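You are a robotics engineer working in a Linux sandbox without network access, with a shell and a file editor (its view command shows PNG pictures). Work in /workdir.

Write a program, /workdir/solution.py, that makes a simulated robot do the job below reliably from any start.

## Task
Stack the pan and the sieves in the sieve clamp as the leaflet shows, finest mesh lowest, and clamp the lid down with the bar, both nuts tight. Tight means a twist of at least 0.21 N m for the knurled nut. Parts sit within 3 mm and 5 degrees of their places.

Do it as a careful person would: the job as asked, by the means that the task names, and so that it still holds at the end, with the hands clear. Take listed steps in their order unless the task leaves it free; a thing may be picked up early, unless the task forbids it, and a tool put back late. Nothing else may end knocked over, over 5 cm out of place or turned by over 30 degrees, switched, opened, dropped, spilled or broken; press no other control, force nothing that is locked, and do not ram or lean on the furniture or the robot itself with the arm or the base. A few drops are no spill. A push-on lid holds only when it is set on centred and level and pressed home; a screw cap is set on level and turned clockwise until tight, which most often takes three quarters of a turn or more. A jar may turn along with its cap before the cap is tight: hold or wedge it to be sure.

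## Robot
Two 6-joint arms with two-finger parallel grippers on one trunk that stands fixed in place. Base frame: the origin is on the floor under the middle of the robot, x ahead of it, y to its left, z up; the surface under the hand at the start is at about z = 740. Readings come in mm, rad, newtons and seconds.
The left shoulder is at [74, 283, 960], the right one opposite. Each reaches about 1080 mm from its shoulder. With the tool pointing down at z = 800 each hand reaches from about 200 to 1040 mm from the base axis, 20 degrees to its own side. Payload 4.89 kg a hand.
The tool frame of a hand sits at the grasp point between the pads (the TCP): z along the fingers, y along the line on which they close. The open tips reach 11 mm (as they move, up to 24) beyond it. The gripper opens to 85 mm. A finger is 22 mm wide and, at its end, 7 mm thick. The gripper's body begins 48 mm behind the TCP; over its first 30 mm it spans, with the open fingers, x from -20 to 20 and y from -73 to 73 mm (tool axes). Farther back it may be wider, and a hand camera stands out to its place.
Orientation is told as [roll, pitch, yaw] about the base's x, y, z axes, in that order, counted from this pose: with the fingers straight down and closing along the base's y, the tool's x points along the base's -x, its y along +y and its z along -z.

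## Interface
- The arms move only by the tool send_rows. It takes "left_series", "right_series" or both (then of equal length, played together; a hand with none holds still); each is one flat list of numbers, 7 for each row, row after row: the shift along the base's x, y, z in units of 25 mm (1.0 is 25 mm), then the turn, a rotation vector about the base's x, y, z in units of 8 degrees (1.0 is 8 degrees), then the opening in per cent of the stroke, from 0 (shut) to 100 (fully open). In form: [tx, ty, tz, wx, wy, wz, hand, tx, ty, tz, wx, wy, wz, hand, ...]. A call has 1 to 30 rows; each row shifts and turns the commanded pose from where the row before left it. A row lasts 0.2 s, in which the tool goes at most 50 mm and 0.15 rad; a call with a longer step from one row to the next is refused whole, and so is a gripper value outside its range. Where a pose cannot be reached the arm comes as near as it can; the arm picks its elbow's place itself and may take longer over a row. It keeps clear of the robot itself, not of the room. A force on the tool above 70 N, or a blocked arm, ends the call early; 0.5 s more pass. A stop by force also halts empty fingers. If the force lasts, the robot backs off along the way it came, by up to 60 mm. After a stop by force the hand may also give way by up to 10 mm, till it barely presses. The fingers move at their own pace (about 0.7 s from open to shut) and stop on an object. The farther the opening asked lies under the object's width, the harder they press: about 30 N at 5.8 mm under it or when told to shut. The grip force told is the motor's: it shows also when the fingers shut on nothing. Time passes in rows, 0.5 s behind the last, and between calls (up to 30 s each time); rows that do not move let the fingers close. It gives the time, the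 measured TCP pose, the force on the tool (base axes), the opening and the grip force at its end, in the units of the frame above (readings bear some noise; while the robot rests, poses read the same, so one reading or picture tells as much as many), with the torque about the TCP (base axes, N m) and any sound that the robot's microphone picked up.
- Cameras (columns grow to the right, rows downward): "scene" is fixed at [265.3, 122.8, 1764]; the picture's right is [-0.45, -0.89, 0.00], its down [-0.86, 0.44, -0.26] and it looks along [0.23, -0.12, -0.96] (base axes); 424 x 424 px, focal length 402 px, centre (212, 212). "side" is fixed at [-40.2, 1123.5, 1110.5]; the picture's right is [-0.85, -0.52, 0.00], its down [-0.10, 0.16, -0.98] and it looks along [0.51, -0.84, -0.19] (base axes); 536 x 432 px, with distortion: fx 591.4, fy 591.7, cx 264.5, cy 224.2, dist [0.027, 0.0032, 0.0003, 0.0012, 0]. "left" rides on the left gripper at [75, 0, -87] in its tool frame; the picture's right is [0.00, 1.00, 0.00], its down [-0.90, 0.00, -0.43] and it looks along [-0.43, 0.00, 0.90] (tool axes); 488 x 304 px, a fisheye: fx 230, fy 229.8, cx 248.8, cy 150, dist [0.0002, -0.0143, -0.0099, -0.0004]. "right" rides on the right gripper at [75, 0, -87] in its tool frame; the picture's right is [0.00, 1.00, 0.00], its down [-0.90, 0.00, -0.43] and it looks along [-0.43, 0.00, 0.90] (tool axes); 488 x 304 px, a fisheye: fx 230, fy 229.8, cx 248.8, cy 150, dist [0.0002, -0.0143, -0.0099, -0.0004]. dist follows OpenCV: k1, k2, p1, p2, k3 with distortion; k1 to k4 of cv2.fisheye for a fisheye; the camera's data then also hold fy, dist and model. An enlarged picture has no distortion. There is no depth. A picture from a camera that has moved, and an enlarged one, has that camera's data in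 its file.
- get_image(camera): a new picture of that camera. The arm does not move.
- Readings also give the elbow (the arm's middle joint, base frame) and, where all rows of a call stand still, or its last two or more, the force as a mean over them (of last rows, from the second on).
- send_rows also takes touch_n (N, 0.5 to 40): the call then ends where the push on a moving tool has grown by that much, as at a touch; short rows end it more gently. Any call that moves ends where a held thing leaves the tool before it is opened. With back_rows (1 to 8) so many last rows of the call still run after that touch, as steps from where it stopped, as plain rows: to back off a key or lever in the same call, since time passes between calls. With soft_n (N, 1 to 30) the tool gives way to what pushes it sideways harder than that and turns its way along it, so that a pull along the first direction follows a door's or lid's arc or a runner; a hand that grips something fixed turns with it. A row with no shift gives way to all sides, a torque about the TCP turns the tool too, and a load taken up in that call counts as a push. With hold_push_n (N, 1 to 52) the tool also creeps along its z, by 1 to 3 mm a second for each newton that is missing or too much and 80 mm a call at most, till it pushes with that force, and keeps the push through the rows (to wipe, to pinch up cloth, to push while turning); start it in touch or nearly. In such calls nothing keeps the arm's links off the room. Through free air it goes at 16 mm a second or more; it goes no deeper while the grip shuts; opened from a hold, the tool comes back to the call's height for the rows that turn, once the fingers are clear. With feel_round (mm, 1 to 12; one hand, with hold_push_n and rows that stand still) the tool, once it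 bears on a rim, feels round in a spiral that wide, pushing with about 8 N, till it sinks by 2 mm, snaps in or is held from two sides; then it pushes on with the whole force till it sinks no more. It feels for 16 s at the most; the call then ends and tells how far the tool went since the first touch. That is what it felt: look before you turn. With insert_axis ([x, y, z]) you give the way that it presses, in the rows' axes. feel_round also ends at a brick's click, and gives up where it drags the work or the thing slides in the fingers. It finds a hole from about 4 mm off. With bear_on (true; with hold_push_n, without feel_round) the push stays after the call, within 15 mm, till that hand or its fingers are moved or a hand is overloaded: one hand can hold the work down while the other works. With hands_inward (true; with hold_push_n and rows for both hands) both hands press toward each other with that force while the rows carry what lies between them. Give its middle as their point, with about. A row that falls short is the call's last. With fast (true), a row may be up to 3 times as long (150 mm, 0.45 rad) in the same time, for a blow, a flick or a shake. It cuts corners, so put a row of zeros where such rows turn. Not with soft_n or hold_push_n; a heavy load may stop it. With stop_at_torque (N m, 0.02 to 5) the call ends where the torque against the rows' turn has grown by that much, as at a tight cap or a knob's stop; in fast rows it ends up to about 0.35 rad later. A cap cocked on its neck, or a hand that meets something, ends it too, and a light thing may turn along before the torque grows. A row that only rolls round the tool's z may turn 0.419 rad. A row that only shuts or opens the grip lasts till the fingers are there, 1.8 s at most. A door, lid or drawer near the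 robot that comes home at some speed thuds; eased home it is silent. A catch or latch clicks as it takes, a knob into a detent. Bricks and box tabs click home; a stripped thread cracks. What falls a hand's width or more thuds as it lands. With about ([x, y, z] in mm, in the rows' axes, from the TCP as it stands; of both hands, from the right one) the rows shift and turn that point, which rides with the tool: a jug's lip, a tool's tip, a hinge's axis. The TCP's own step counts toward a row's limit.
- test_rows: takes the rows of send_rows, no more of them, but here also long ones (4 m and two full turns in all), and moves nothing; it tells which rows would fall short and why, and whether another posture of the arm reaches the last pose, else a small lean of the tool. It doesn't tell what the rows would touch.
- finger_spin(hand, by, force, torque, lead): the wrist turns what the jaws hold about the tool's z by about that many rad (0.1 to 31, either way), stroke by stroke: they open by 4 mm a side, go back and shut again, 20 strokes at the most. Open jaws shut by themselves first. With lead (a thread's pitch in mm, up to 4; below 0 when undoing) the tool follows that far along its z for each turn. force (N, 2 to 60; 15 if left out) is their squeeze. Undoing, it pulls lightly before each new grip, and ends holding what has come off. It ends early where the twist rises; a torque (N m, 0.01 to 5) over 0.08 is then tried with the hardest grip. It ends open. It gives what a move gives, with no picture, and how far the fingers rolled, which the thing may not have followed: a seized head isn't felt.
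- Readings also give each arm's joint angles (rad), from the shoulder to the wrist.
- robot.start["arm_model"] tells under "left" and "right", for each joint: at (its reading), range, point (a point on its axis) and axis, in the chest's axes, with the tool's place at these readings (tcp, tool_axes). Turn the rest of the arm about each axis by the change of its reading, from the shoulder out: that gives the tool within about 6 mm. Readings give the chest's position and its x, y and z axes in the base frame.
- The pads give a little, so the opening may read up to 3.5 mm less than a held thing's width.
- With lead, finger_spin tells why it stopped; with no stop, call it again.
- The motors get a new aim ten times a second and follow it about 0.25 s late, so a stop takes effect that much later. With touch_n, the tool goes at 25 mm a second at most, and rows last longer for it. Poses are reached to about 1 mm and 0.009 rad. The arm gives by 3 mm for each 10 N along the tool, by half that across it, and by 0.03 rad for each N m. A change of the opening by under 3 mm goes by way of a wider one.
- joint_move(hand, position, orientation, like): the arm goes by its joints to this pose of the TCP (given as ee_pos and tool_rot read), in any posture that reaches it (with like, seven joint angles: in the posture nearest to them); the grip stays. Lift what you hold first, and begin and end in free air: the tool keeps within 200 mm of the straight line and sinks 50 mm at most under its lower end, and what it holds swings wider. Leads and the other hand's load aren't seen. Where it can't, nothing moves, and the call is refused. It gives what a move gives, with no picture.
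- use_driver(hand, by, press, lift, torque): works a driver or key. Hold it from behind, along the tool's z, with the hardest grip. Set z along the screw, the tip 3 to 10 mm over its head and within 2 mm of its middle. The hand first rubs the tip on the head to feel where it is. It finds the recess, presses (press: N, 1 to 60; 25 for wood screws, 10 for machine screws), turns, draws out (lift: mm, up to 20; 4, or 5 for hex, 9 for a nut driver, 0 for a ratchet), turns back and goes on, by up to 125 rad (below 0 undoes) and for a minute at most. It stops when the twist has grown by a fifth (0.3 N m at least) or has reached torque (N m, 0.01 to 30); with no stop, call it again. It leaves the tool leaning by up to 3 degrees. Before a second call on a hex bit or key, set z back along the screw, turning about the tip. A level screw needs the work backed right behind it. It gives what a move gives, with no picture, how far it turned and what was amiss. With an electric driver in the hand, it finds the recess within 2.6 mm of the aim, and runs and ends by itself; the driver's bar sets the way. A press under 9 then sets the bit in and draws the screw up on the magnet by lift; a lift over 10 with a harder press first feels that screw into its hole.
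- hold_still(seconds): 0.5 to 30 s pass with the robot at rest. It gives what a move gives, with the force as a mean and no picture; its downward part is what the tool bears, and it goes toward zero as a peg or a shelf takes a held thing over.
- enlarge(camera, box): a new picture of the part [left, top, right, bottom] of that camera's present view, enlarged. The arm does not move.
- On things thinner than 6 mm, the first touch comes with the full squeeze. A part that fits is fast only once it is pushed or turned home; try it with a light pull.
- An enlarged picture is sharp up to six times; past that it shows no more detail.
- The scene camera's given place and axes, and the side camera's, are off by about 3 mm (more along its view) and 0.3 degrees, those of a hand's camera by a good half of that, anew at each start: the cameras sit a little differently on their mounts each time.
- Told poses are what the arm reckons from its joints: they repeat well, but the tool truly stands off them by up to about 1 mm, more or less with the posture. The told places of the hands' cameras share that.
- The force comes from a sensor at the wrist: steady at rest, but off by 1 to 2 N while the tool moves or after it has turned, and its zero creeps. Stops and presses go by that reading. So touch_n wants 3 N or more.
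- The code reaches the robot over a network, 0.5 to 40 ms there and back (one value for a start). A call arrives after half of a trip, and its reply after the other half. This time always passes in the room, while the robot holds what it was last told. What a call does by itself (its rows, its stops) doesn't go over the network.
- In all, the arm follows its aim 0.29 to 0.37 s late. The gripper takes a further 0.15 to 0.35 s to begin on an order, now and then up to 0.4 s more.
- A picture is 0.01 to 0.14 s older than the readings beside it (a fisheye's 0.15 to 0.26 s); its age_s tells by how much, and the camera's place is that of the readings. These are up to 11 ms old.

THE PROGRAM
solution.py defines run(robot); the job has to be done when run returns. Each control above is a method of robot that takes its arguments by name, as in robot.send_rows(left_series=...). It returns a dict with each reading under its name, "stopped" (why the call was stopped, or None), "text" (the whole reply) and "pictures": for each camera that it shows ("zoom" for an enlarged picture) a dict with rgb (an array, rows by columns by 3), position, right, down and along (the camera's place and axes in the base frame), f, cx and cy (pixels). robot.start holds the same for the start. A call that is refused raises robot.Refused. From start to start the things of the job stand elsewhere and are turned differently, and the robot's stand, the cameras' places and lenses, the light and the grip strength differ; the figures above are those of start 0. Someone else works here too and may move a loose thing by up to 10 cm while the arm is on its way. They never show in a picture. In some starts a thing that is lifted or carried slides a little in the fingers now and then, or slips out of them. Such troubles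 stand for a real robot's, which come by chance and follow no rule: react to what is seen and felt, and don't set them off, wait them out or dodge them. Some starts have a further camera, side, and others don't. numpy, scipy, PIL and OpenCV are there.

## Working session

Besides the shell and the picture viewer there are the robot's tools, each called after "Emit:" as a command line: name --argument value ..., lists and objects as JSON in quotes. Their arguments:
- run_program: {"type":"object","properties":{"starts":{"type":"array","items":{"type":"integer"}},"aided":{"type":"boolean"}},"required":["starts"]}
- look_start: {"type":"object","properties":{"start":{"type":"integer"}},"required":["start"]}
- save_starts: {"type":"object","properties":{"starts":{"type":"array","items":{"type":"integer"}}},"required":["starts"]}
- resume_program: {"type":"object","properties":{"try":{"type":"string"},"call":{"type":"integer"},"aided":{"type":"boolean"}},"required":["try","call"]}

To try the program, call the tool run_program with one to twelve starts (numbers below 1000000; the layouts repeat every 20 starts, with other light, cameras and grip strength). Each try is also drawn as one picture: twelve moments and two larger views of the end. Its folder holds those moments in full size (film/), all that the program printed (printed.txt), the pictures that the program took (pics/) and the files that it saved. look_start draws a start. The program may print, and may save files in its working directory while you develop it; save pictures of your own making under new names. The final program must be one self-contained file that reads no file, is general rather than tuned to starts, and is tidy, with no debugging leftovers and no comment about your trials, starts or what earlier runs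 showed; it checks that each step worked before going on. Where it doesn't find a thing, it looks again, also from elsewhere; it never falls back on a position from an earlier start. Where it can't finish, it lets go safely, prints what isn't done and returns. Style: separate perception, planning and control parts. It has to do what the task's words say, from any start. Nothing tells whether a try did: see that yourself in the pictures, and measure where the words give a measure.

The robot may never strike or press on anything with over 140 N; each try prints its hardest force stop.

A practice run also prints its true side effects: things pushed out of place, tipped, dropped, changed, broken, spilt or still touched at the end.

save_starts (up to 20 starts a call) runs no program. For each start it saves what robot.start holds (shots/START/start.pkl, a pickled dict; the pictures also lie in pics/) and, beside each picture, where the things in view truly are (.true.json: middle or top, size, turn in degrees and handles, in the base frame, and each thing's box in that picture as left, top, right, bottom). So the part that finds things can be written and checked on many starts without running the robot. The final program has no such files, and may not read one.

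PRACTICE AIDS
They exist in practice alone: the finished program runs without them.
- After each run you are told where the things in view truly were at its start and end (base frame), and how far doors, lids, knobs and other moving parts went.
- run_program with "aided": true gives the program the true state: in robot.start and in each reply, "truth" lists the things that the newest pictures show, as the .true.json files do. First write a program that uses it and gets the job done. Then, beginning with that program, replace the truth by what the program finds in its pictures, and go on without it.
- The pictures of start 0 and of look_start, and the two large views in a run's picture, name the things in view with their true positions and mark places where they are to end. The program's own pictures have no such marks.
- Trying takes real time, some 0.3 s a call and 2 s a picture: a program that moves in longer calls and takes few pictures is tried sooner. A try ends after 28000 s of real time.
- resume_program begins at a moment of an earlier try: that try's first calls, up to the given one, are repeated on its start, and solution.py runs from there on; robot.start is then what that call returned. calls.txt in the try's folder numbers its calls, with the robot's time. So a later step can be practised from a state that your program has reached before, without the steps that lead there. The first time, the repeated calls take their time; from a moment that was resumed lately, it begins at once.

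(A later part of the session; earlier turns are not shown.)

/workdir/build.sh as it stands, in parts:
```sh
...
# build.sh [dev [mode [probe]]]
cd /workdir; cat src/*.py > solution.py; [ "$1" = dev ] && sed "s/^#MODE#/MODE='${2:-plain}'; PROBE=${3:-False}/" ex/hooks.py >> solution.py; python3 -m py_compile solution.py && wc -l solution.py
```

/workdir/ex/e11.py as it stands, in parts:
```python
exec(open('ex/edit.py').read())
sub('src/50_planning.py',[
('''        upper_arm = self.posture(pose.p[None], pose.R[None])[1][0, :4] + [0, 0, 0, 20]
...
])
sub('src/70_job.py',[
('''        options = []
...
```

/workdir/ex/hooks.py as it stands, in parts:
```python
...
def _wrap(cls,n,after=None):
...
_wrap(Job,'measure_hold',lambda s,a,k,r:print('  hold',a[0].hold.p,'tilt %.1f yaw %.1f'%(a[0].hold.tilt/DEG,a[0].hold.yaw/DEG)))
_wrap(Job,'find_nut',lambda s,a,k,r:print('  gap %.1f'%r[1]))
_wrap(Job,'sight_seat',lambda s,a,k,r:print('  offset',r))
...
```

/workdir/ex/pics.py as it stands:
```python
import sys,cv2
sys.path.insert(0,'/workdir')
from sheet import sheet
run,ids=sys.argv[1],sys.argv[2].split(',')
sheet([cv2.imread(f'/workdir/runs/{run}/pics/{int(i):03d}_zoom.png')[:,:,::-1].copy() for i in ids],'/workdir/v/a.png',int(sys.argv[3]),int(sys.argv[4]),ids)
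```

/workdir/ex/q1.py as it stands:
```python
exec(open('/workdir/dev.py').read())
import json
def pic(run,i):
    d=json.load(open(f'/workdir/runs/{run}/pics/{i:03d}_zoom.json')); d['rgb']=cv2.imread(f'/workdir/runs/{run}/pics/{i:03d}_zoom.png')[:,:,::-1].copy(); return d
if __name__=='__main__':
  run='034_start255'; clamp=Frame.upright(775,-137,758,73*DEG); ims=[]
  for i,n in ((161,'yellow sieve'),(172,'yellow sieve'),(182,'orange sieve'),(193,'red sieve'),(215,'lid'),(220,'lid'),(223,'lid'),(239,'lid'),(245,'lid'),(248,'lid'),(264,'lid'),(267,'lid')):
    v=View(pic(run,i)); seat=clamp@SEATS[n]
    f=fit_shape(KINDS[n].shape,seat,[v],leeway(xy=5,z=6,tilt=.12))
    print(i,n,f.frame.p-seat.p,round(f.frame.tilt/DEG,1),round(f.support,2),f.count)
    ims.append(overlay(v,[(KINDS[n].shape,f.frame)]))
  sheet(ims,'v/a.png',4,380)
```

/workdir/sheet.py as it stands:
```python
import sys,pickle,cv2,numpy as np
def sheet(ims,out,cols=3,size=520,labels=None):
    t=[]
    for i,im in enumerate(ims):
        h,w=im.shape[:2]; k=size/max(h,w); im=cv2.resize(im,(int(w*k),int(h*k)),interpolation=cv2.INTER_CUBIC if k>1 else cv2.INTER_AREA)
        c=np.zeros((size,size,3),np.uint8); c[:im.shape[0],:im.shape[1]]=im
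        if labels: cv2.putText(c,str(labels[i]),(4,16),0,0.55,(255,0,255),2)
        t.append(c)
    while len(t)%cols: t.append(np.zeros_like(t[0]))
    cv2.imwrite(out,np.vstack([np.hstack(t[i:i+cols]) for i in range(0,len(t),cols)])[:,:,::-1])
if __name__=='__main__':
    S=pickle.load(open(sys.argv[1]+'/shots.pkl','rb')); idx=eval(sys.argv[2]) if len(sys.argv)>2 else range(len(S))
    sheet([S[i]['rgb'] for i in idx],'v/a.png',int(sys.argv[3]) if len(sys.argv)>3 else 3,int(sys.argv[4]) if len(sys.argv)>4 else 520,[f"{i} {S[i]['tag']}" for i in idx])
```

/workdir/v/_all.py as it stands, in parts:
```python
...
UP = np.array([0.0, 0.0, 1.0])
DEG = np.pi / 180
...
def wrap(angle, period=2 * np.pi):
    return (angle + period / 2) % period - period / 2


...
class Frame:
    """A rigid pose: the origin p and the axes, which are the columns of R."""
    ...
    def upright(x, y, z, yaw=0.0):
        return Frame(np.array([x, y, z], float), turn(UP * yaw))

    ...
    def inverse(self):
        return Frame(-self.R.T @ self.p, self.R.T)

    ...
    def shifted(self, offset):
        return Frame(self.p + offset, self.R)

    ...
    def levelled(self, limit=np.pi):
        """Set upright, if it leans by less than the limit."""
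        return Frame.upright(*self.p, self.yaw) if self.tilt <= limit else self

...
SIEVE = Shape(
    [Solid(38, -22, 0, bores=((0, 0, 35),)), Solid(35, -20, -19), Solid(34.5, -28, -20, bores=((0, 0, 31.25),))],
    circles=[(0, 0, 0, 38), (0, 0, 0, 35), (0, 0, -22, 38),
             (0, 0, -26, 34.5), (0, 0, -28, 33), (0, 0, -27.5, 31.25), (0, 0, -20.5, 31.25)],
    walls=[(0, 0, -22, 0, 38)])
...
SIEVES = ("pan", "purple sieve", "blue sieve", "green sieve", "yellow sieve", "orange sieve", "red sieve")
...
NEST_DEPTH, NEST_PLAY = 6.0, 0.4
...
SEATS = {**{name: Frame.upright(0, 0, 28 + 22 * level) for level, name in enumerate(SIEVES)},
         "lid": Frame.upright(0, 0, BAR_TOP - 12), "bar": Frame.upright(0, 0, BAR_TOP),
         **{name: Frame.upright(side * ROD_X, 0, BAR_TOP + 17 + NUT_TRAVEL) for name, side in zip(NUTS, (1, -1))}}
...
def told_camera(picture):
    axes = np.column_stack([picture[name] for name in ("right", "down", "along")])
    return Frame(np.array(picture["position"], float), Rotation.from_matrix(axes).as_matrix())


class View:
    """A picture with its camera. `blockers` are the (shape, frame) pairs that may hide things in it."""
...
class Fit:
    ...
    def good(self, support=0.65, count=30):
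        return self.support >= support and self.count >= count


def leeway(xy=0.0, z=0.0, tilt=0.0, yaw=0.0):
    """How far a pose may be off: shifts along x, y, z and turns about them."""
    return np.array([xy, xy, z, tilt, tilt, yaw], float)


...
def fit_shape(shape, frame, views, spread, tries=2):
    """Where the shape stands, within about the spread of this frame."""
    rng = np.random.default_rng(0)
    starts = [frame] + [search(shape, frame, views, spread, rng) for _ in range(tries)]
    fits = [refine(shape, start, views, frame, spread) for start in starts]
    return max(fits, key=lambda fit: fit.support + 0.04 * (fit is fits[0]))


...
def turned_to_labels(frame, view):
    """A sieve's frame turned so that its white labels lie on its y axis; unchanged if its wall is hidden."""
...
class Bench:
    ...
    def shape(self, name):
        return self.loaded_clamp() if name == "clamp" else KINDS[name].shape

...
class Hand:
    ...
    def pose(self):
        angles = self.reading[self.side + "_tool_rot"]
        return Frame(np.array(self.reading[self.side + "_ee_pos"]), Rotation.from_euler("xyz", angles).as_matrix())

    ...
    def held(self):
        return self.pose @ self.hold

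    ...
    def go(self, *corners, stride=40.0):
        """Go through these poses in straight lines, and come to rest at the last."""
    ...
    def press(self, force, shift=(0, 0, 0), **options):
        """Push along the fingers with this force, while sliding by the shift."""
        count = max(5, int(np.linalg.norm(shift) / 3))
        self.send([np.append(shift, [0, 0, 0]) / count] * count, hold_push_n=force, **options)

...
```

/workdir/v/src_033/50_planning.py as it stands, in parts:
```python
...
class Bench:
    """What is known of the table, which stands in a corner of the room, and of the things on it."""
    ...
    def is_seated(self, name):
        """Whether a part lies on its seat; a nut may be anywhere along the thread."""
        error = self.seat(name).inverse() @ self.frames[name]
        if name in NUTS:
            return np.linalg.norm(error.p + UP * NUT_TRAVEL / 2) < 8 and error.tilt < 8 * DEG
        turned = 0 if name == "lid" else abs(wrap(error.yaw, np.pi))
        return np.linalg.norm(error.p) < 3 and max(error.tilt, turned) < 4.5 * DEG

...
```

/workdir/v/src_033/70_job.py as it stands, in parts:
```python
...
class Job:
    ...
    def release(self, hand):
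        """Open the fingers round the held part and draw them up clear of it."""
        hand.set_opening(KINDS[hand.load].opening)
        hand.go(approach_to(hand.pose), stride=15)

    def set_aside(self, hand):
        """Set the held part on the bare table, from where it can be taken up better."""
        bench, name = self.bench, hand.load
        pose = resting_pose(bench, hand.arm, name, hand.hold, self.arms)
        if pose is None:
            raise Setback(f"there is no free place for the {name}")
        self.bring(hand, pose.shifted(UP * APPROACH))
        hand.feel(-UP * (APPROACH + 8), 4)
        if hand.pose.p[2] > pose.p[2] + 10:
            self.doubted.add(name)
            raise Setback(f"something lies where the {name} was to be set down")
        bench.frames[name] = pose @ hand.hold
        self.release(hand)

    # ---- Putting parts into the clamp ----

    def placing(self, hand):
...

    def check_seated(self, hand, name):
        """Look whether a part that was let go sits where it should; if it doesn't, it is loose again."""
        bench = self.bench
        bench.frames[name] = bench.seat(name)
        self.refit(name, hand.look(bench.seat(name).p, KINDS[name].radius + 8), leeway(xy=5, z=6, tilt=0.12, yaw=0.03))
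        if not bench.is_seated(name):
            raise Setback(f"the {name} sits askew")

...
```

```bash
cd /workdir; cat > ex/q4.py <<'E'
exec(open('/workdir/ex/q1.py').read().split("if __name__")[0])
T={244:((598,104,170),(171,-9,-10,-10,169,-9,169)),245:((782,-70,-9),(-8,170,167,170,-8,-8,-8)),246:((690,62,-90),(-90,-90,-90,90,-89,-90,90)),
247:((662,-91,-171),(-172,-170,9,8,-172,8,10)),248:((599,-47,-141),(39,39,-142,-142,37,-142,-142)),249:((532,52,56),(-125,55,-124,55,-126,56,-125)),
250:((775,-6,72),(71,-109,-110,-110,-110,71,-109)),251:((703,-17,-22),(-22,157,157,158,157,-23,157)),252:((692,-166,-177),(2,-178,1,3,-177,-178,-178)),
253:((558,-55,121),(-58,-57,-59,121,120,-60,-58)),254:((580,-98,-143),(-144,-144,-145,-144,-144,-144,-142)),255:((775,-137,73),(-108,-107,72,-108,-108,-106,-107))}
def one(s):
    (x,y,a),yaws=T[s]; run=f'034_start{s}'; clamp=Frame.upright(x,y,758,a*DEG); out=[]
    ids=sorted(int(f[-12:-9]) for f in glob.glob(f'/workdir/runs/{run}/pics/*_zoom.png'))
    for i in ids:
        d=pic(run,i)
        if d['position'][2]>1300: continue
        cam=told_camera(d)
        for n,t in zip(SIEVES,yaws):
            seat=clamp@SEATS[n]; rel=cam.p-seat.p
            if abs(np.hypot(*rel[:2])-75)<8 and abs(rel[2]-(87+45-4.5))<7:
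                v=View(d); f=fit_shape(SIEVE,seat,[v],leeway(xy=5,z=6,tilt=.12))
                if f.good(.85,150) and abs(f.frame.p[2]-seat.p[2])<4:
                    g=turned_to_labels(f.frame.levelled(),v)
                    look=wrap(np.arctan2(rel[1],rel[0])-seat.yaw-np.pi/2,np.pi)/DEG
                    out.append(f'{n[:3]}#{i} look {look:.0f} true {wrap(t-a,180):.0f} seen {wrap(g.yaw/DEG-a,180):.0f}')
    return s,out
from multiprocessing import Pool
if __name__=='__main__':
  for s,o in Pool(4).map(one,T): print(s,' | '.join(o))
E
nproc; time python3 ex/q4.py; grep -A8 -m1 "    press" runs/033_start237/printed.txt | cut -c1-170
```

```text
2
244 pan#41 look -38 true 1 seen 0 | pur#66 look -38 true 1 seen 1 | blu#90 look -55 true 0 seen 1 | gre#113 look -41 true 0 seen -0 | yel#135 look 53 true -1 seen 0 | ora#156 look -51 true 1 seen 1 | red#196 look 50 true -1 seen -0
245 pan#41 look -39 true 1 seen -0 | pur#68 look 40 true -1 seen 0 | blu#92 look -39 true -4 seen -3 | gre#117 look 40 true -1 seen 0 | yel#138 look -39 true 1 seen 0 | ora#155 look -60 true 1 seen 14 | ora#161 look -60 true 1 seen -0 | red#183 look 37 true 1 seen 2
246 pan#41 look 42 true 0 seen 1 | pur#66 look 41 true 0 seen 1 | blu#91 look 55 true 0 seen 0 | gre#115 look 43 true 0 seen 1 | yel#139 look -49 true 1 seen -0 | ora#154 look 51 true 0 seen 59 | ora#160 look 55 true 0 seen 1 | red#182 look -38 true 0 seen 0
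247 pan#41 look 40 true -1 seen 1 | pur#68 look -39 true 1 seen 1 | blu#92 look 40 true 0 seen 1 | gre#114 look 40 true -1 seen -1 | yel#135 look 50 true -1 seen -1 | ora#157 look 31 true -1 seen 0 | red#178 look -50 true 1 seen 1
248 pan#41 look 39 true 0 seen 1 | pur#66 look -36 true 0 seen 0 | blu#90 look 51 true -1 seen 1 | gre#112 look 39 true -1 seen 0 | yel#135 look 61 true -2 seen 0 | ora#157 look -52 true -1 seen -2 | red#178 look 40 true -1 seen 0
249 pan#41 look -42 true -1 seen -2 | pur#67 look -41 true -1 seen -0 | blu#92 look -60 true 0 seen 1 | gre#116 look 39 true -1 seen -0 | yel#139 look 50 true -2 seen -0 | ora#161 look -50 true 0 seen 1 | red#182 look -52 true -1 seen -0
250 pan#40 look -40 true -1 seen -1 | pur#65 look -37 true -1 seen -0 | blu#89 look 49 true -2 seen -0 | gre#113 look 39 true -2 seen -0 | yel#135 look 49 true -2 seen -2 | ora#157 look 49 true -1 seen 0 | red#179 look -52 true -1 seen -1
251 pan#41 look -41 true 0 seen -72 | pur#68 look 41 true -1 seen -0 | blu#92 look 50 true -1 seen -0 | gre#116 look -40 true 0 seen -1 | yel#137 look 51 true -1 seen 0 | ora#159 look 60 true -1 seen -0 | red#180 look -50 true -1 seen -1
252 pan#41 look 40 true -1 seen -0 | pur#66 look 39 true -1 seen 0 | blu#90 look 40 true -2 seen -1 | gre#115 look -40 true 0 seen 0 | yel#136 look -61 true 0 seen 1 | ora#159 look 39 true -1 seen 0 | red#181 look 39 true -1 seen 0
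253 pan#41 look -39 true 1 seen 1 | blu#90 look 51 true 0 seen 1 | gre#112 look 41 true 0 seen -0 | yel#135 look 29 true -1 seen 0 | ora#157 look 49 true -1 seen 0 | red#178 look -60 true 1 seen 1
254 pan#41 look 37 true -1 seen 0 | pur#66 look 39 true -1 seen -0 | blu#90 look 48 true -2 seen -1 | gre#112 look 39 true -1 seen 0 | yel#151 look 54 true -1 seen 0 | ora#174 look 39 true -1 seen 0 | red#195 look -39 true 1 seen -1 | red#202 look -62 true 1 seen -2 | red#218 look -62 true 1 seen 1
255 pan#41 look 39 true -1 seen 0 | pur#84 look 49 true 0 seen -0 | blu#107 look 38 true -1 seen 0 | gre#129 look 38 true -1 seen 0 | yel#151 look 48 true -1 seen 0 | red#193 look 49 true 0 seen -0
    press {} r [666.2 -79.1 782.4] yaw 66 tilt 0.6 F[-1.6, -0.5, 6.7] w 75.3 t 105.9   
    open 85 r [666.2 -79.1 782.5] yaw 66 tilt 0.5 F[0.1, 0.2, 0.5] w 85.1 t 107.5  
    go 1 r [666.  -79.3 824.1] yaw 66 tilt 0.5 F[0.2, -0.1, -0.6] w 85.1 t 109.7   err [-0.4  0.1 -3.4]
  fit#13 refit<check_seated SIEVE p[665.6 -79.8 786.2] d[ 0.4 -0.6  0.2] tilt 0.5 yaw 13.1 sup 0.99/195 0.2s
install purple sieve real 201
pick purple sieve real 201
    go 3 r [ 250.5 -285.4  899.6] yaw 90 tilt 0.1 F[-0.3, -0.8, 0.0] w 85.1 t 116.7   err [ 0.5  0.6 -0.4]
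    go 3 l [665.2 206.7 869.9] yaw -7 tilt 0.3 F[-0.7, -0.5, -0.6] w 85.1 t 121.6   err [ 0.2 -0.2 -0.1]
    open 85.0 l [665.2 206.7 869.9] yaw -7 tilt 0.3 F[-0.7, -0.5, -0.6] w 85.1 t 121.6  
real	0m17.216s
user	0m32.448s
sys	0m0.733s
```

```bash
cd /workdir; python3 ex/pics.py 034_start251 33,41 2 500; cp v/a.png v/b.png; python3 ex/pics.py 034_start245 82,85,92,109 4 400; python3 - <<'E'
import cv2,numpy as np
a=cv2.imread('/workdir/v/a.png');b=cv2.imread('/workdir/v/b.png'); c=np.zeros((b.shape[0],a.shape[1],3),'u1'); c[:,:b.shape[1]]=b; cv2.imwrite('/workdir/v/a.png',np.vstack([c,a]))
E
ls runs/034_start245/pics | grep png | sed -n 20,40p | tr '\n' ' '
```

```text
031_zoom.png 033_zoom.png 041_zoom.png 046_zoom.png 049_zoom.png 055_zoom.png 058_zoom.png 060_zoom.png 068_zoom.png 071_zoom.png 074_zoom.png 080_zoom.png 082_zoom.png 085_zoom.png 092_zoom.png 097_zoom.png 100_zoom.png 105_zoom.png 108_zoom.png 110_zoom.png 117_zoom.png [ WARN:0@0.032] global loadsave.cpp:275 findDecoder imread_('/workdir/runs/034_start245/pics/109_zoom.png'): can't open/read file: check file path/integrity
Traceback (most recent call last):
  File "/workdir/ex/pics.py", line 5, in <module>
    sheet([cv2.imread(f'/workdir/runs/{run}/pics/{int(i):03d}_zoom.png')[:,:,::-1].copy() for i in ids],'/workdir/v/a.png',int(sys.argv[3]),int(sys.argv[4]),ids)
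           ~~~~~~~~~~~~~~~~~~~~~~~~~~~~~~~~~~~~~~~~~~~~~~~~~~~~~~~~~~~~~^^^^^^^^^^
TypeError: 'NoneType' object is not subscriptable
```

```bash
cd /workdir; python3 ex/pics.py 034_start245 74,80,85,92 4 400; python3 - <<'E'
import cv2,numpy as np
a=cv2.imread('/workdir/v/a.png');b=cv2.imread('/workdir/v/b.png'); c=np.zeros((b.shape[0],a.shape[1],3),'u1'); c[:,:b.shape[1]]=b; cv2.imwrite('/workdir/v/a.png',np.vstack([c,a]))
E
```

```text
(no output)
```

View /workdir/v/a.png

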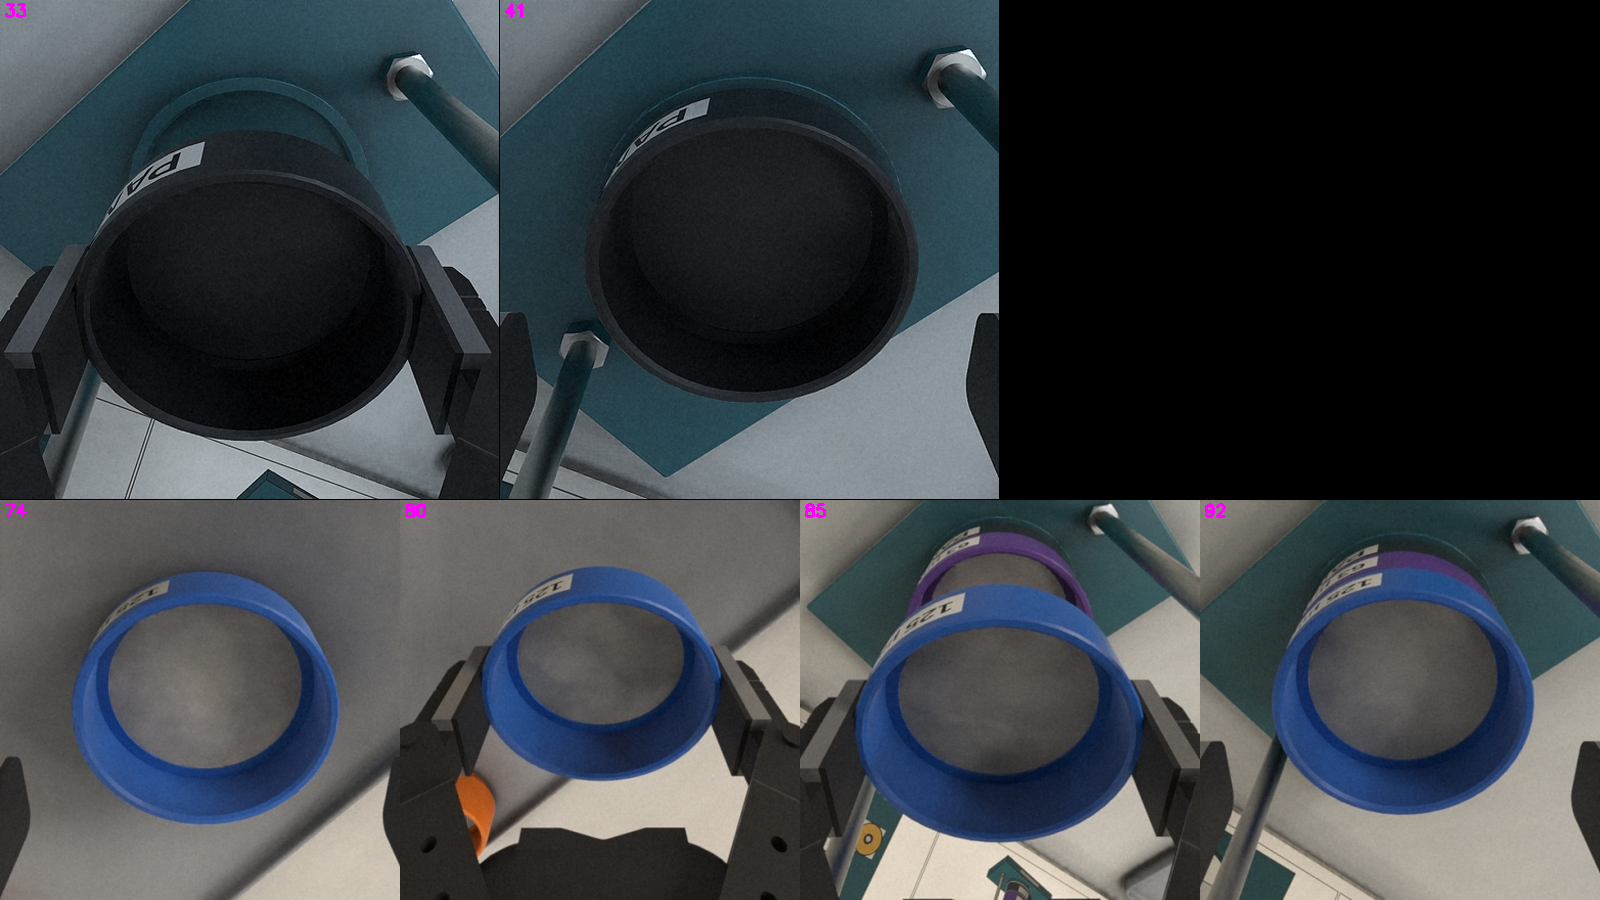

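```bash
cd /workdir; cat ex/edit.py; cat > ex/e12.py <<'E'
exec(open('/workdir/ex/edit.py').read())
def rep(path,a,b):
    s=open(path).read(); assert s.count(a)==1,(path,a,s.count(a)); open(path,'w').write(s.replace(a,b))
rep('src/50_planning.py',"return np.linalg.norm(error.p) < 3 and max(error.tilt, turned) < 4.5 * DEG",
 "return np.linalg.norm(error.p) < 3 and error.tilt < 4.5 * DEG and turned < 2.5 * DEG")
rep('src/70_job.py','''    def check_seated(self, hand, name):
''','''    def straighten_stack(self, hand):
        """By the held part, draw the stack back onto the clamp's axis if the rims' play has let it drift."""
        drift = (hand.held.p - self.bench.seat(hand.load).p) * [1, 1, 0]
        if hand.load in (*SIEVES[1:], "lid") and np.linalg.norm(drift) > 2 * NEST_PLAY:
            eased = hand.pose.shifted(UP * 3)
            hand.go(eased, eased.shifted(-drift))
            hand.press(8)

    def check_seated(self, hand, name):
''')
rep('src/70_job.py','''            else:
                self.release(hand)
                self.check_seated(hand, name)
''','''            else:
                self.straighten_stack(hand)
                self.release(hand)
                self.check_seated(hand, name)
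''')
rep('ex/hooks.py',"_wrap(Job,'find_nut',lambda s,a,k,r:print('  gap","""_ss0=Job.straighten_stack
def _ss(self,hand):
    d=lambda:(hand.held.p-self.bench.seat(hand.load).p); a=d(); _ss0(self,hand); print('  DRIFT',hand.load,a,'->',d())
Job.straighten_stack=_ss
_is0=Bench.is_seated
def _is(self,name):
    e=self.seat(name).inverse()@self.frames[name]; r=_is0(self,name)
    if np.linalg.norm(e.p)<20: print('  SEATED',name,r,self.frames[name].p-self.seat(name).p,'turn %.1f'%(wrap(e.yaw,np.pi)/DEG))
    return r
Bench.is_seated=_is
_wrap(Job,'find_nut',lambda s,a,k,r:print('  gap""")
E
python3 ex/e12.py && ./build.sh dev plain
```

```text
def sub(path, pairs):
    s=open(path).read()
    for a,b in pairs:
        assert s.count(a)==1,(path,a,s.count(a))
        s=s.replace(a,b)
    open(path,'w').write(s)
def cut(path,start,end,new):
    s=open(path).read(); i=s.index(start); j=s.index(end,i) if end else len(s)
    open(path,'w').write(s[:i]+new+s[j:])
1944 solution.py
```

Emit:
run_program --starts '[254,255,222,245,256,257,258,259,260,261,262,263]' --aided false

```text
start 254: the program ran to its end; ended at 972 s after 312 calls; force stops 0; side effects: none; picture: runs/035_start254/film.png
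truly, at the start (base frame, mm): sieve clamp middle [580.0, -98.0, 843.0], turned -143.0 degrees; sieve pan middle [772.0, -134.0, 754.0], turned -102.0 degrees; purple sieve middle [586.0, 55.0, 754.0], turned 179.0 degrees; blue sieve middle [573.0, 304.0, 758.0], turned -92.0 degrees; green sieve middle [742.0, 4.0, 754.0], turned 176.0 degrees; yellow sieve middle [680.0, 162.0, 758.0], turned 129.0 degrees; orange sieve middle [788.0, 297.0, 758.0], turned -92.0 degrees; red sieve middle [569.0, 192.0, 758.0], turned -92.0 degrees; sieve lid middle [681.0, 300.0, 761.0], turned -92.0 degrees; clamp bar middle [531.0, -289.0, 757.0], turned -94.0 degrees; knurled nut middle [638.0, -384.0, 752.0], turned 139.0 degrees; knurled nut middle [645.0, -440.0, 753.0], turned -31.0 degrees; sieve tray middle [679.0, 244.0, 745.0], turned -92.0 degrees; sieve clamp tray middle [695.0, -330.0, 746.0], turned -90.0 degrees
truly, at the end (base frame, mm): sieve clamp middle [580.0, -98.0, 843.0], turned -143.0 degrees; sieve pan middle [580.0, -98.0, 772.0], turned -144.0 degrees; purple sieve middle [579.0, -98.0, 794.0], turned -144.0 degrees; blue sieve middle [580.0, -98.0, 816.0], turned -144.0 degrees; green sieve middle [580.0, -98.0, 838.0], turned -143.0 degrees; yellow sieve middle [581.0, -98.0, 860.0], turned -145.0 degrees; orange sieve middle [580.0, -98.0, 882.0], turned -144.0 degrees; red sieve middle [579.0, -98.0, 904.0], turned -143.0 degrees; sieve lid middle [580.0, -98.0, 929.0], turned -145.0 degrees; clamp bar middle [580.0, -98.0, 927.0], turned 38.0 degrees; knurled nut middle [530.0, -135.0, 941.0], turned 112.0 degrees; knurled nut middle [629.0, -61.0, 941.0], turned 101.0 degrees
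 90 tilt 0.3 F[-0.8, -1.7, 0.6] w 40.3 t 972.3   err [ 0.3 -0.4 -0.1]
Done.
END real 1798 cpu 116
                                                                                                                                                                                                                                                                                                                                                                                                                                                                                                                                                                                                                                                                                                                                                                                                                                                                                                                                                                                                                                                                                                                                                                                                                                                                                                                                                                                                                                                                                                                                                                                                                                                                                                                                                                                                                                                                                                                                                                                                                                                                                                                                                                                                                                                                                                                                                                                              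                                                                                                  .

start 255: the program ran to its end; ended at 981 s after 322 calls; force stops 0; side effects: none; picture: runs/035_start255/film.png
truly, at the start (base frame, mm): sieve clamp middle [775.0, -137.0, 843.0], turned 73.0 degrees; sieve pan middle [667.0, -347.0, 758.0], turned -54.0 degrees; purple sieve middle [803.0, 64.0, 758.0], turned -90.0 degrees; blue sieve middle [538.0, -134.0, 754.0], turned 10.0 degrees; green sieve middle [799.0, -419.0, 758.0], turned -143.0 degrees; yellow sieve middle [581.0, 201.0, 758.0], turned -28.0 degrees; orange sieve middle [803.0, 176.0, 758.0], turned -90.0 degrees; red sieve middle [661.0, 47.0, 758.0], turned -86.0 degrees; sieve lid middle [695.0, 176.0, 761.0], turned -90.0 degrees; clamp bar middle [412.0, -168.0, 746.0], turned 125.0 degrees; knurled nut middle [511.0, -476.0, 750.0], turned -84.0 degrees; knurled nut middle [625.0, -528.0, 752.0], turned -110.0 degrees; sieve tray middle [695.0, 120.0, 745.0], turned -90.0 degrees; sieve clamp tray middle [689.0, -426.0, 746.0], turned -90.0 degrees
truly, at the end (base frame, mm): sieve clamp middle [775.0, -137.0, 843.0], turned 73.0 degrees; sieve pan middle [775.0, -137.0, 772.0], turned -108.0 degrees; purple sieve middle [775.0, -137.0, 794.0], turned -108.0 degrees; blue sieve middle [776.0, -137.0, 816.0], turned 71.0 degrees; green sieve middle [775.0, -137.0, 838.0], turned -108.0 degrees; yellow sieve middle [775.0, -137.0, 860.0], turned -108.0 degrees; orange sieve middle [775.0, -137.0, 882.0], turned -108.0 degrees; red sieve middle [775.0, -137.0, 904.0], turned -108.0 degrees; sieve lid middle [775.0, -137.0, 929.0], turned -108.0 degrees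; clamp bar middle [776.0, -138.0, 927.0], turned -107.0 degrees; knurled nut middle [757.0, -196.0, 941.0], turned -126.0 degrees; knurled nut middle [794.0, -78.0, 941.0], turned 11.0 degrees
w 90 tilt 0.1 F[-0.6, 0.7, 0.6] w 40.2 t 980.7   err [-0.1  0.2 -0.2]
Done.
END real 1806 cpu 111
                                                                                                                                                                                                                                                                                                                                                                                                                                                                                                                                                                                                                                                                                                                                                                                                                                                                                                                                                                                                                                                                                                                                                                                                                                                                                                                                                                                                                                                                                                                                                                                                                                                                                                                                                                                                                                                                                                                                                                                                                                                                                                                                                                                            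                                                                                                                                                                                                                                                                                                    .

start 222: the program ran to its end; ended at 1278 s after 410 calls; force stops 0; side effects: none; picture: runs/035_start222/film.png
truly, at the start (base frame, mm): sieve clamp middle [775.0, -102.0, 843.0], turned 109.0 degrees; sieve pan middle [518.0, -319.0, 754.0], turned 71.0 degrees; purple sieve middle [760.0, 229.0, 758.0], turned -176.0 degrees; blue sieve middle [637.0, 226.0, 758.0], turned -90.0 degrees; green sieve middle [853.0, -324.0, 758.0], turned -90.0 degrees; yellow sieve middle [555.0, -70.0, 754.0], turned -54.0 degrees; orange sieve middle [1030.0, 231.0, 754.0], turned -84.0 degrees; red sieve middle [741.0, 124.0, 758.0], turned 4.0 degrees; sieve lid middle [447.0, 65.0, 757.0], turned 76.0 degrees; clamp bar middle [732.0, -237.0, 746.0], turned 2.0 degrees; knurled nut middle [679.0, -336.0, 752.0], turned 40.0 degrees; knurled nut middle [870.0, -407.0, 752.0], turned 74.0 degrees; sieve tray middle [745.0, 170.0, 745.0], turned -90.0 degrees; sieve clamp tray middle [745.0, -380.0, 746.0], turned -90.0 degrees
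truly, at the end (base frame, mm): sieve clamp middle [775.0, -102.0, 843.0], turned 109.0 degrees; sieve pan middle [775.0, -102.0, 772.0], turned 108.0 degrees; purple sieve middle [775.0, -102.0, 794.0], turned 108.0 degrees; blue sieve middle [775.0, -102.0, 816.0], turned -72.0 degrees; green sieve middle [775.0, -102.0, 838.0], turned -70.0 degrees; yellow sieve middle [776.0, -102.0, 860.0], turned -70.0 degrees; orange sieve middle [775.0, -102.0, 882.0], turned -71.0 degrees; red sieve middle [775.0, -102.0, 904.0], turned -71.0 degrees; sieve lid middle [775.0, -102.0, 929.0], turned 50.0 degrees; clamp bar middle [775.0, -102.0, 927.0], turned 109.0 degrees; knurled nut middle [795.0, -160.0, 941.0], turned 87.0 degrees; knurled nut middle [755.0, -43.0, 941.0], turned 13.0 degrees
0 tilt 0.2 F[-1.8, -0.2, -0.3] w 40.3 t 1278.3   err [-0.1  0.8  0.2]
Done.
END real 2159 cpu 180
                                                                                                                                                                                                                                                                                                                                                                                                                                                                                                                                                                                                                                                                                                                                                                                                                                                                                                                                                                                                                                                                                                                                                                                                                                                                                                                                                                                                                                                                                                                                                         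                                                                                                                                                                                                                                                                                                                                                                                                                                                                                                                                                                                                                                                                                                                                                                                                                                                                                                                                       .

start 245: the program ran to its end; ended at 1113 s after 356 calls; force stops 0; side effects: none; picture: runs/035_start245/film.png
truly, at the start (base frame, mm): sieve clamp middle [782.0, -70.0, 843.0], turned -9.0 degrees; sieve pan middle [614.0, -67.0, 754.0], turned -62.0 degrees; purple sieve middle [816.0, 97.0, 754.0], turned 156.0 degrees; blue sieve middle [686.0, 357.0, 758.0], turned 171.0 degrees; green sieve middle [841.0, -295.0, 758.0], turned -134.0 degrees; yellow sieve middle [656.0, 223.0, 758.0], turned 16.0 degrees; orange sieve middle [873.0, 375.0, 758.0], turned -52.0 degrees; red sieve middle [529.0, 64.0, 754.0], turned 47.0 degrees; sieve lid middle [491.0, 194.0, 757.0], turned 10.0 degrees; clamp bar middle [912.0, -403.0, 756.0], turned -160.0 degrees; knurled nut middle [678.0, -352.0, 752.0], turned 123.0 degrees; knurled nut middle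 [683.0, -408.0, 752.0], turned -8.0 degrees; sieve clamp tray middle [731.0, -324.0, 746.0], turned -83.0 degrees; sieve tray middle [746.0, 307.0, 745.0], turned -90.0 degrees; sieve stack leaflet middle [1024.0, 58.0, 873.0], turned -90.0 degrees
truly, at the end (base frame, mm): sieve clamp middle [781.0, -70.0, 843.0], turned -9.0 degrees; sieve pan middle [782.0, -70.0, 772.0], turned -8.0 degrees; purple sieve middle [782.0, -70.0, 794.0], turned 170.0 degrees; blue sieve middle [781.0, -70.0, 816.0], turned 172.0 degrees; green sieve middle [782.0, -70.0, 838.0], turned 170.0 degrees; yellow sieve middle [781.0, -70.0, 860.0], turned -9.0 degrees; orange sieve middle [781.0, -70.0, 882.0], turned 171.0 degrees; red sieve middle [781.0, -70.0, 904.0], turned -10.0 degrees; sieve lid middle [781.0, -71.0, 929.0], turned 1.0 degrees; clamp bar middle [780.0, -71.0, 927.0], turned 171.0 degrees; knurled nut middle [843.0, -79.0, 941.0], turned 166.0 degrees; knurled nut middle [720.0, -60.0, 941.0], turned -57.0 degrees
 90 tilt 0.2 F[-0.4, 1.4, 1.3] w 40.4 t 1113.5   err [-0.8  0.3 -0.1]
Done.
END real 1915 cpu 147
                                                                                                                                                                                                                                                                                                                                                                                                                                                                                                                                                                                                                                                                                                                                                                                                                                                                                                                                                                                                                                                                                                                                                                                                                                                                                                            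                                                                                                                                                                                                                                                                                                                                                                                                                                                                                                                                                                                                                                                                                                                                                                                                                                                                                                                                                                                                                                                                                                                                                                                    .

start 256: the program ran to its end; ended at 1022 s after 335 calls; force stops 0; side effects: none; picture: runs/035_start256/film.png
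truly, at the start (base frame, mm): sieve clamp middle [684.0, -178.0, 843.0], turned -95.0 degrees; sieve pan middle [785.0, -408.0, 758.0], turned -7.0 degrees; purple sieve middle [772.0, 48.0, 758.0], turned 150.0 degrees; blue sieve middle [781.0, 273.0, 754.0], turned -112.0 degrees; green sieve middle [623.0, -474.0, 758.0], turned 93.0 degrees; yellow sieve middle [562.0, 76.0, 758.0], turned -139.0 degrees; orange sieve middle [891.0, 166.0, 756.0], turned -23.0 degrees; red sieve middle [546.0, -146.0, 754.0], turned 124.0 degrees; sieve lid middle [690.0, 173.0, 761.0], turned -94.0 degrees; clamp bar middle [454.0, -386.0, 753.0], turned -38.0 degrees; knurled nut middle [794.0, -241.0, 748.0], turned -82.0 degrees; knurled nut middle [695.0, -510.0, 752.0], turned 15.0 degrees; sieve tray middle [686.0, 117.0, 745.0], turned -94.0 degrees; sieve clamp tray middle [658.0, -435.0, 746.0], turned -92.0 degrees
truly, at the end (base frame, mm): sieve clamp middle [684.0, -178.0, 843.0], turned -95.0 degrees; sieve pan middle [683.0, -178.0, 772.0], turned 84.0 degrees; purple sieve middle [684.0, -178.0, 794.0], turned 86.0 degrees; blue sieve middle [684.0, -178.0, 816.0], turned -96.0 degrees; green sieve middle [684.0, -178.0, 838.0], turned 85.0 degrees; yellow sieve middle [684.0, -178.0, 860.0], turned -96.0 degrees; orange sieve middle [683.0, -178.0, 882.0], turned -94.0 degrees; red sieve middle [683.0, -177.0, 904.0], turned 84.0 degrees; sieve lid middle [684.0, -178.0, 929.0], turned -99.0 degrees; clamp bar middle [685.0, -177.0, 927.0], turned -95.0 degrees; knurled nut middle [678.0, -239.0, 941.0], turned -159.0 degrees; knurled nut middle [690.0, -116.0, 941.0], turned 70.0 degrees
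w 90 tilt 0.3 F[-0.5, -0.3, -0.2] w 40.0 t 1022.1   err [0.8 0.1 0.2]
Done.
END real 1744 cpu 134
                                                                                                                                                                                                                                                                                                                                                                                                                                                                                                                                                                                                                                                                                                                                                                                                                                                                                                                                                                                                                                                                                                                                                                                                                                                                                                                                                                                                                                                                                                                                                                                                                                                                                                                                                                                                                                                                                                                                                                                                                                                                                                                                                                                                                                                                                                                                                                                              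                                                                                                  .

start 257: the program ran to its end; ended at 1049 s after 327 calls; force stops 0; side effects: none; picture: runs/035_start257/film.png
truly, at the start (base frame, mm): sieve clamp middle [665.0, -80.0, 843.0], turned 13.0 degrees; sieve pan middle [471.0, -122.0, 754.0], turned -75.0 degrees; purple sieve middle [735.0, 199.0, 758.0], turned -67.0 degrees; blue sieve middle [479.0, 21.0, 754.0], turned -85.0 degrees; green sieve middle [760.0, -411.0, 758.0], turned 29.0 degrees; yellow sieve middle [727.0, 72.0, 756.0], turned 32.0 degrees; orange sieve middle [740.0, 308.0, 758.0], turned -176.0 degrees; red sieve middle [520.0, 174.0, 758.0], turned -90.0 degrees; sieve lid middle [527.0, 279.0, 761.0], turned 135.0 degrees; clamp bar middle [505.0, -357.0, 759.0], turned 28.0 degrees; knurled nut middle [792.0, -245.0, 752.0], turned 85.0 degrees; knurled nut middle [367.0, -259.0, 748.0], turned -89.0 degrees; sieve tray middle [628.0, 230.0, 745.0], turned -90.0 degrees; sieve clamp tray middle [642.0, -327.0, 746.0], turned -93.0 degrees; sieve stack leaflet middle [925.0, -55.0, 873.0], turned -90.0 degrees
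truly, at the end (base frame, mm): sieve clamp middle [665.0, -80.0, 843.0], turned 13.0 degrees; sieve pan middle [665.0, -80.0, 772.0], turned 13.0 degrees; purple sieve middle [665.0, -80.0, 794.0], turned -167.0 degrees; blue sieve middle [665.0, -80.0, 816.0], turned -168.0 degrees; green sieve middle [665.0, -80.0, 838.0], turned 11.0 degrees; yellow sieve middle [665.0, -80.0, 860.0], turned 13.0 degrees; orange sieve middle [664.0, -81.0, 882.0], turned -166.0 degrees; red sieve middle [665.0, -81.0, 904.0], turned -168.0 degrees; sieve lid middle [665.0, -80.0, 929.0], turned 14.0 degrees; clamp bar middle [665.0, -80.0, 927.0], turned 14.0 degrees; knurled nut middle [604.0, -94.0, 941.0], turned 11.0 degrees; knurled nut middle [725.0, -66.0, 941.0], turned -69.0 degrees; sieve clamp tray middle [642.0, -327.0, 746.0], turned -93.0 degrees
 yaw 90 tilt 0.2 F[0.2, 0.6, 0.3] w 40.0 t 1049.3   err [0.5 0.7 0.1]
Done.
END real 1814 cpu 138
                                                                                                                                                                                                                                                                                                                                                                                                                                                                                                                                                                                                                                                                                                                                                                                                                                                                                                                                                                                                                                                                                                                                                                                                                                                                                                                                                                                                                                                                                              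                                                                                                                                                                                                                                                                                                                                                                                                                                                                                                                                                                                                                                                                                                                                                                                                                                                                                                                                                                                                  .

start 258: the program ran to its end; ended at 960 s after 307 calls; force stops 0; side effects: none; picture: runs/035_start258/film.png
truly, at the start (base frame, mm): sieve clamp middle [721.0, -39.0, 843.0], turned 45.0 degrees; sieve pan middle [748.0, -379.0, 758.0], turned -57.0 degrees; purple sieve middle [785.0, 181.0, 758.0], turned -95.0 degrees; blue sieve middle [603.0, 171.0, 758.0], turned 130.0 degrees; green sieve middle [782.0, -251.0, 758.0], turned -15.0 degrees; yellow sieve middle [532.0, -17.0, 754.0], turned -60.0 degrees; orange sieve middle [803.0, 276.0, 758.0], turned -90.0 degrees; red sieve middle [408.0, 107.0, 754.0], turned 135.0 degrees; sieve lid middle [695.0, 276.0, 761.0], turned -90.0 degrees; clamp bar middle [551.0, -234.0, 758.0], turned 91.0 degrees; knurled nut middle [653.0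, -350.0, 752.0], turned 76.0 degrees; knurled nut middle [956.0, -331.0, 748.0], turned 16.0 degrees; sieve clamp tray middle [673.0, -333.0, 746.0], turned -91.0 degrees; sieve tray middle [695.0, 220.0, 745.0], turned -90.0 degrees
truly, at the end (base frame, mm): sieve clamp middle [721.0, -39.0, 843.0], turned 45.0 degrees; sieve pan middle [722.0, -39.0, 772.0], turned 44.0 degrees; purple sieve middle [722.0, -39.0, 794.0], turned -137.0 degrees; blue sieve middle [722.0, -40.0, 816.0], turned 45.0 degrees; green sieve middle [722.0, -40.0, 838.0], turned 45.0 degrees; yellow sieve middle [722.0, -39.0, 860.0], turned -136.0 degrees; orange sieve middle [722.0, -39.0, 882.0], turned -135.0 degrees; red sieve middle [722.0, -40.0, 904.0], turned 45.0 degrees; sieve lid middle [722.0, -40.0, 929.0], turned -136.0 degrees; clamp bar middle [721.0, -40.0, 927.0], turned -135.0 degrees; knurled nut middle [677.0, -83.0, 941.0], turned 37.0 degrees; knurled nut middle [765.0, 4.0, 941.0], turned 124.0 degrees
w 90 tilt 0.2 F[0.8, 0.8, -0.8] w 40.6 t 960.4   err [ 0.5 -0.6  0.7]
Done.
END real 1631 cpu 110
                                                                                                                                                                                                                                                                                                                                                                                                                                                                                                                                                                                                                                                                                                                                                                                                                                                                                                                                                                                                                                                                                                                                                                                                                                                                                                                         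                                                                                                                                                                                                                                                                                                                                                                                                                                                                                                                                                                                                                                                                                                                                                                                                                                                                                                                                                                                                                                                                                                                                                                       .

start 259: the program ran to its end; ended at 1068 s after 338 calls; force stops 0; side effects: none; picture: runs/035_start259/film.png
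truly, at the start (base frame, mm): sieve clamp middle [669.0, -33.0, 843.0], turned -127.0 degrees; sieve pan middle [695.0, -274.0, 758.0], turned -90.0 degrees; purple sieve middle [818.0, 28.0, 754.0], turned -179.0 degrees; blue sieve middle [567.0, 284.0, 758.0], turned 119.0 degrees; green sieve middle [803.0, -274.0, 758.0], turned -90.0 degrees; yellow sieve middle [649.0, 154.0, 758.0], turned -107.0 degrees; orange sieve middle [775.0, 154.0, 758.0], turned 31.0 degrees; red sieve middle [498.0, 19.0, 754.0], turned 28.0 degrees; sieve lid middle [681.0, 287.0, 761.0], turned -98.0 degrees; clamp bar middle [566.0, -296.0, 759.0], turned 12.0 degrees; knurled nut middle [458.0, -223.0, 748.0], turned 92.0 degrees; knurled nut middle [625.0, -172.0, 748.0], turned -73.0 degrees; sieve tray middle [673.0, 232.0, 745.0], turned -98.0 degrees; sieve clamp tray middle [695.0, -330.0, 746.0], turned -90.0 degrees
truly, at the end (base frame, mm): sieve clamp middle [667.0, -33.0, 843.0], turned -128.0 degrees; sieve pan middle [667.0, -32.0, 772.0], turned -129.0 degrees; purple sieve middle [668.0, -33.0, 794.0], turned -129.0 degrees; blue sieve middle [668.0, -33.0, 816.0], turned -130.0 degrees; green sieve middle [668.0, -33.0, 838.0], turned -129.0 degrees; yellow sieve middle [668.0, -33.0, 860.0], turned -128.0 degrees; orange sieve middle [667.0, -33.0, 882.0], turned 50.0 degrees; red sieve middle [668.0, -32.0, 904.0], turned 50.0 degrees; sieve lid middle [668.0, -33.0, 929.0], turned -136.0 degrees; clamp bar middle [667.0, -32.0, 927.0], turned 52.0 degrees; knurled nut middle [629.0, -81.0, 941.0], turned 5.0 degrees; knurled nut middle [706.0, 16.0, 941.0], turned -117.0 degrees
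0 tilt 0.3 F[-3.1, -0.1, -2.6] w 40.5 t 1068.2   err [-0.1 -0.4  0.7]
Done.
END real 1936 cpu 141
                                                                                                                                                                                                                                                                                                                                                                                                                                                                                                                                                                                                                                                                                                                                                                                                                                                                                                                                                                                                                                                                                                                                                                                                                                                                                                                                                                                                                                                                                                                                                                                                                                                                                                                                                                                                                                                                                                                                                                                                                                                                                                                                                                                                                                                                                                                                                                                              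                                                                                                  .

start 260: the program ran to its end; ended at 1027 s after 321 calls; force stops 0; side effects: none; picture: runs/035_start260/film.png
truly, at the start (base frame, mm): sieve clamp middle [544.0, 64.0, 843.0], turned 77.0 degrees; sieve pan middle [645.0, -146.0, 758.0], turned 95.0 degrees; purple sieve middle [763.0, 249.0, 758.0], turned -92.0 degrees; blue sieve middle [531.0, 230.0, 758.0], turned -149.0 degrees; green sieve middle [769.0, -184.0, 758.0], turned -9.0 degrees; yellow sieve middle [655.0, 253.0, 758.0], turned -92.0 degrees; orange sieve middle [536.0, 387.0, 758.0], turned -6.0 degrees; red sieve middle [703.0, 79.0, 754.0], turned 107.0 degrees; sieve lid middle [661.0, 381.0, 761.0], turned 111.0 degrees; clamp bar middle [455.0, -200.0, 753.0], turned -171.0 degrees; knurled nut middle [622.0, -241.0, 752.0], turned -103.0 degrees; knurled nut middle [624.0, -302.0, 752.0], turned -47.0 degrees; sieve clamp tray middle [663.0, -211.0, 746.0], turned -84.0 degrees; sieve tray middle [658.0, 309.0, 745.0], turned -92.0 degrees
truly, at the end (base frame, mm): sieve clamp middle [544.0, 64.0, 843.0], turned 77.0 degrees; sieve pan middle [544.0, 64.0, 772.0], turned 78.0 degrees; purple sieve middle [544.0, 63.0, 794.0], turned -103.0 degrees; blue sieve middle [544.0, 64.0, 816.0], turned 78.0 degrees; green sieve middle [544.0, 64.0, 838.0], turned -102.0 degrees; yellow sieve middle [544.0, 64.0, 860.0], turned -104.0 degrees; orange sieve middle [544.0, 63.0, 882.0], turned 76.0 degrees; red sieve middle [544.0, 63.0, 904.0], turned 78.0 degrees; sieve lid middle [545.0, 64.0, 929.0], turned 98.0 degrees; clamp bar middle [545.0, 63.0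, 927.0], turned 78.0 degrees; knurled nut middle [531.0, 3.0, 941.0], turned -138.0 degrees; knurled nut middle [558.0, 124.0, 941.0], turned 45.0 degrees; sieve clamp tray middle [663.0, -211.0, 746.0], turned -84.0 degrees
 90 tilt 0.2 F[0.5, 0.2, -0.3] w 40.5 t 1026.8   err [-0.2  1.  -0.1]
Done.
END real 1754 cpu 137
                                                                                                                                                                                                                                                                                                                                                                                                                                                                                                                                                                                                                                                                                                                                                                                                                                                                                                                                                                                                                                                                                                                                                                                                                                                                                                                                                                                                                                                                                                                                                                                                                                                                                                                                                                                                                                                                                                                                                                                                                                                                                                                                                            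                                                                                                                                                                                                                                                                                                                                    .

start 261: the program ran to its end; ended at 515 s after 224 calls; force stops 0; side effects: none; picture: runs/035_start261/film.png
truly, at the start (base frame, mm): sieve clamp middle [536.0, -152.0, 843.0], turned -31.0 degrees; sieve pan middle [741.0, -110.0, 754.0], turned -18.0 degrees; purple sieve middle [862.0, -61.0, 754.0], turned 168.0 degrees; blue sieve middle [545.0, 264.0, 756.0], turned 66.0 degrees; green sieve middle [749.0, -328.0, 758.0], turned -117.0 degrees; yellow sieve middle [669.0, 135.0, 758.0], turned 179.0 degrees; orange sieve middle [819.0, 147.0, 758.0], turned 32.0 degrees; red sieve middle [517.0, 103.0, 754.0], turned -159.0 degrees; sieve lid middle [624.0, -4.0, 757.0], turned -177.0 degrees; clamp bar middle [838.0, -521.0, 753.0], turned 10.0 degrees; knurled nut middle [841.0, -365.0, 752.0], turned 177.0 degrees; knurled nut middle [921.0, -453.0, 751.0], turned 58.0 degrees; sieve tray middle [745.0, 170.0, 745.0], turned -90.0 degrees; sieve clamp tray middle [745.0, -380.0, 746.0], turned -90.0 degrees
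truly, at the end (base frame, mm): sieve clamp middle [536.0, -152.0, 843.0], turned -30.0 degrees; sieve pan middle [536.0, -152.0, 772.0], turned -30.0 degrees; purple sieve middle [536.0, -152.0, 794.0], turned 150.0 degrees; blue sieve middle [536.0, -152.0, 816.0], turned -32.0 degrees; green sieve middle [536.0, -152.0, 838.0], turned -30.0 degrees; yellow sieve middle [536.0, -152.0, 859.0], turned 149.0 degrees; orange sieve middle [536.0, -152.0, 881.0], turned -32.0 degrees; red sieve middle [536.0, -152.0, 903.0], turned 149.0 degrees; sieve lid middle [536.0, -152.0, 928.0], turned 152.0 degrees; clamp bar middle [536.0, -152.0, 926.0], turned -31.0 degrees; knurled nut middle [841.0, -365.0, 752.0], turned 177.0 degrees; knurled nut middle [921.0, -453.0, 751.0], turned 58.0 degrees
is not in the clamp; the first nut is not tight; the second nut is not tight
END real 842 cpu 159
                                                                                                                                                                                                                                                                                                                                                                                                                                                                                                                                                                                                                                                                                                                                                                                                                                                                                                                                                                                                                                                                                                                                                                                                                                                                                                                                                                                                                                                                                                                                                      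                                                                                                                                                                                                                                                                                                                                                                                                                                                                                                                                                                                                                                                                                                                                                                                                                                                                                                                                          .

start 262: the program ran to its end; ended at 1085 s after 344 calls; force stops 0; side effects: none; picture: runs/035_start262/film.png
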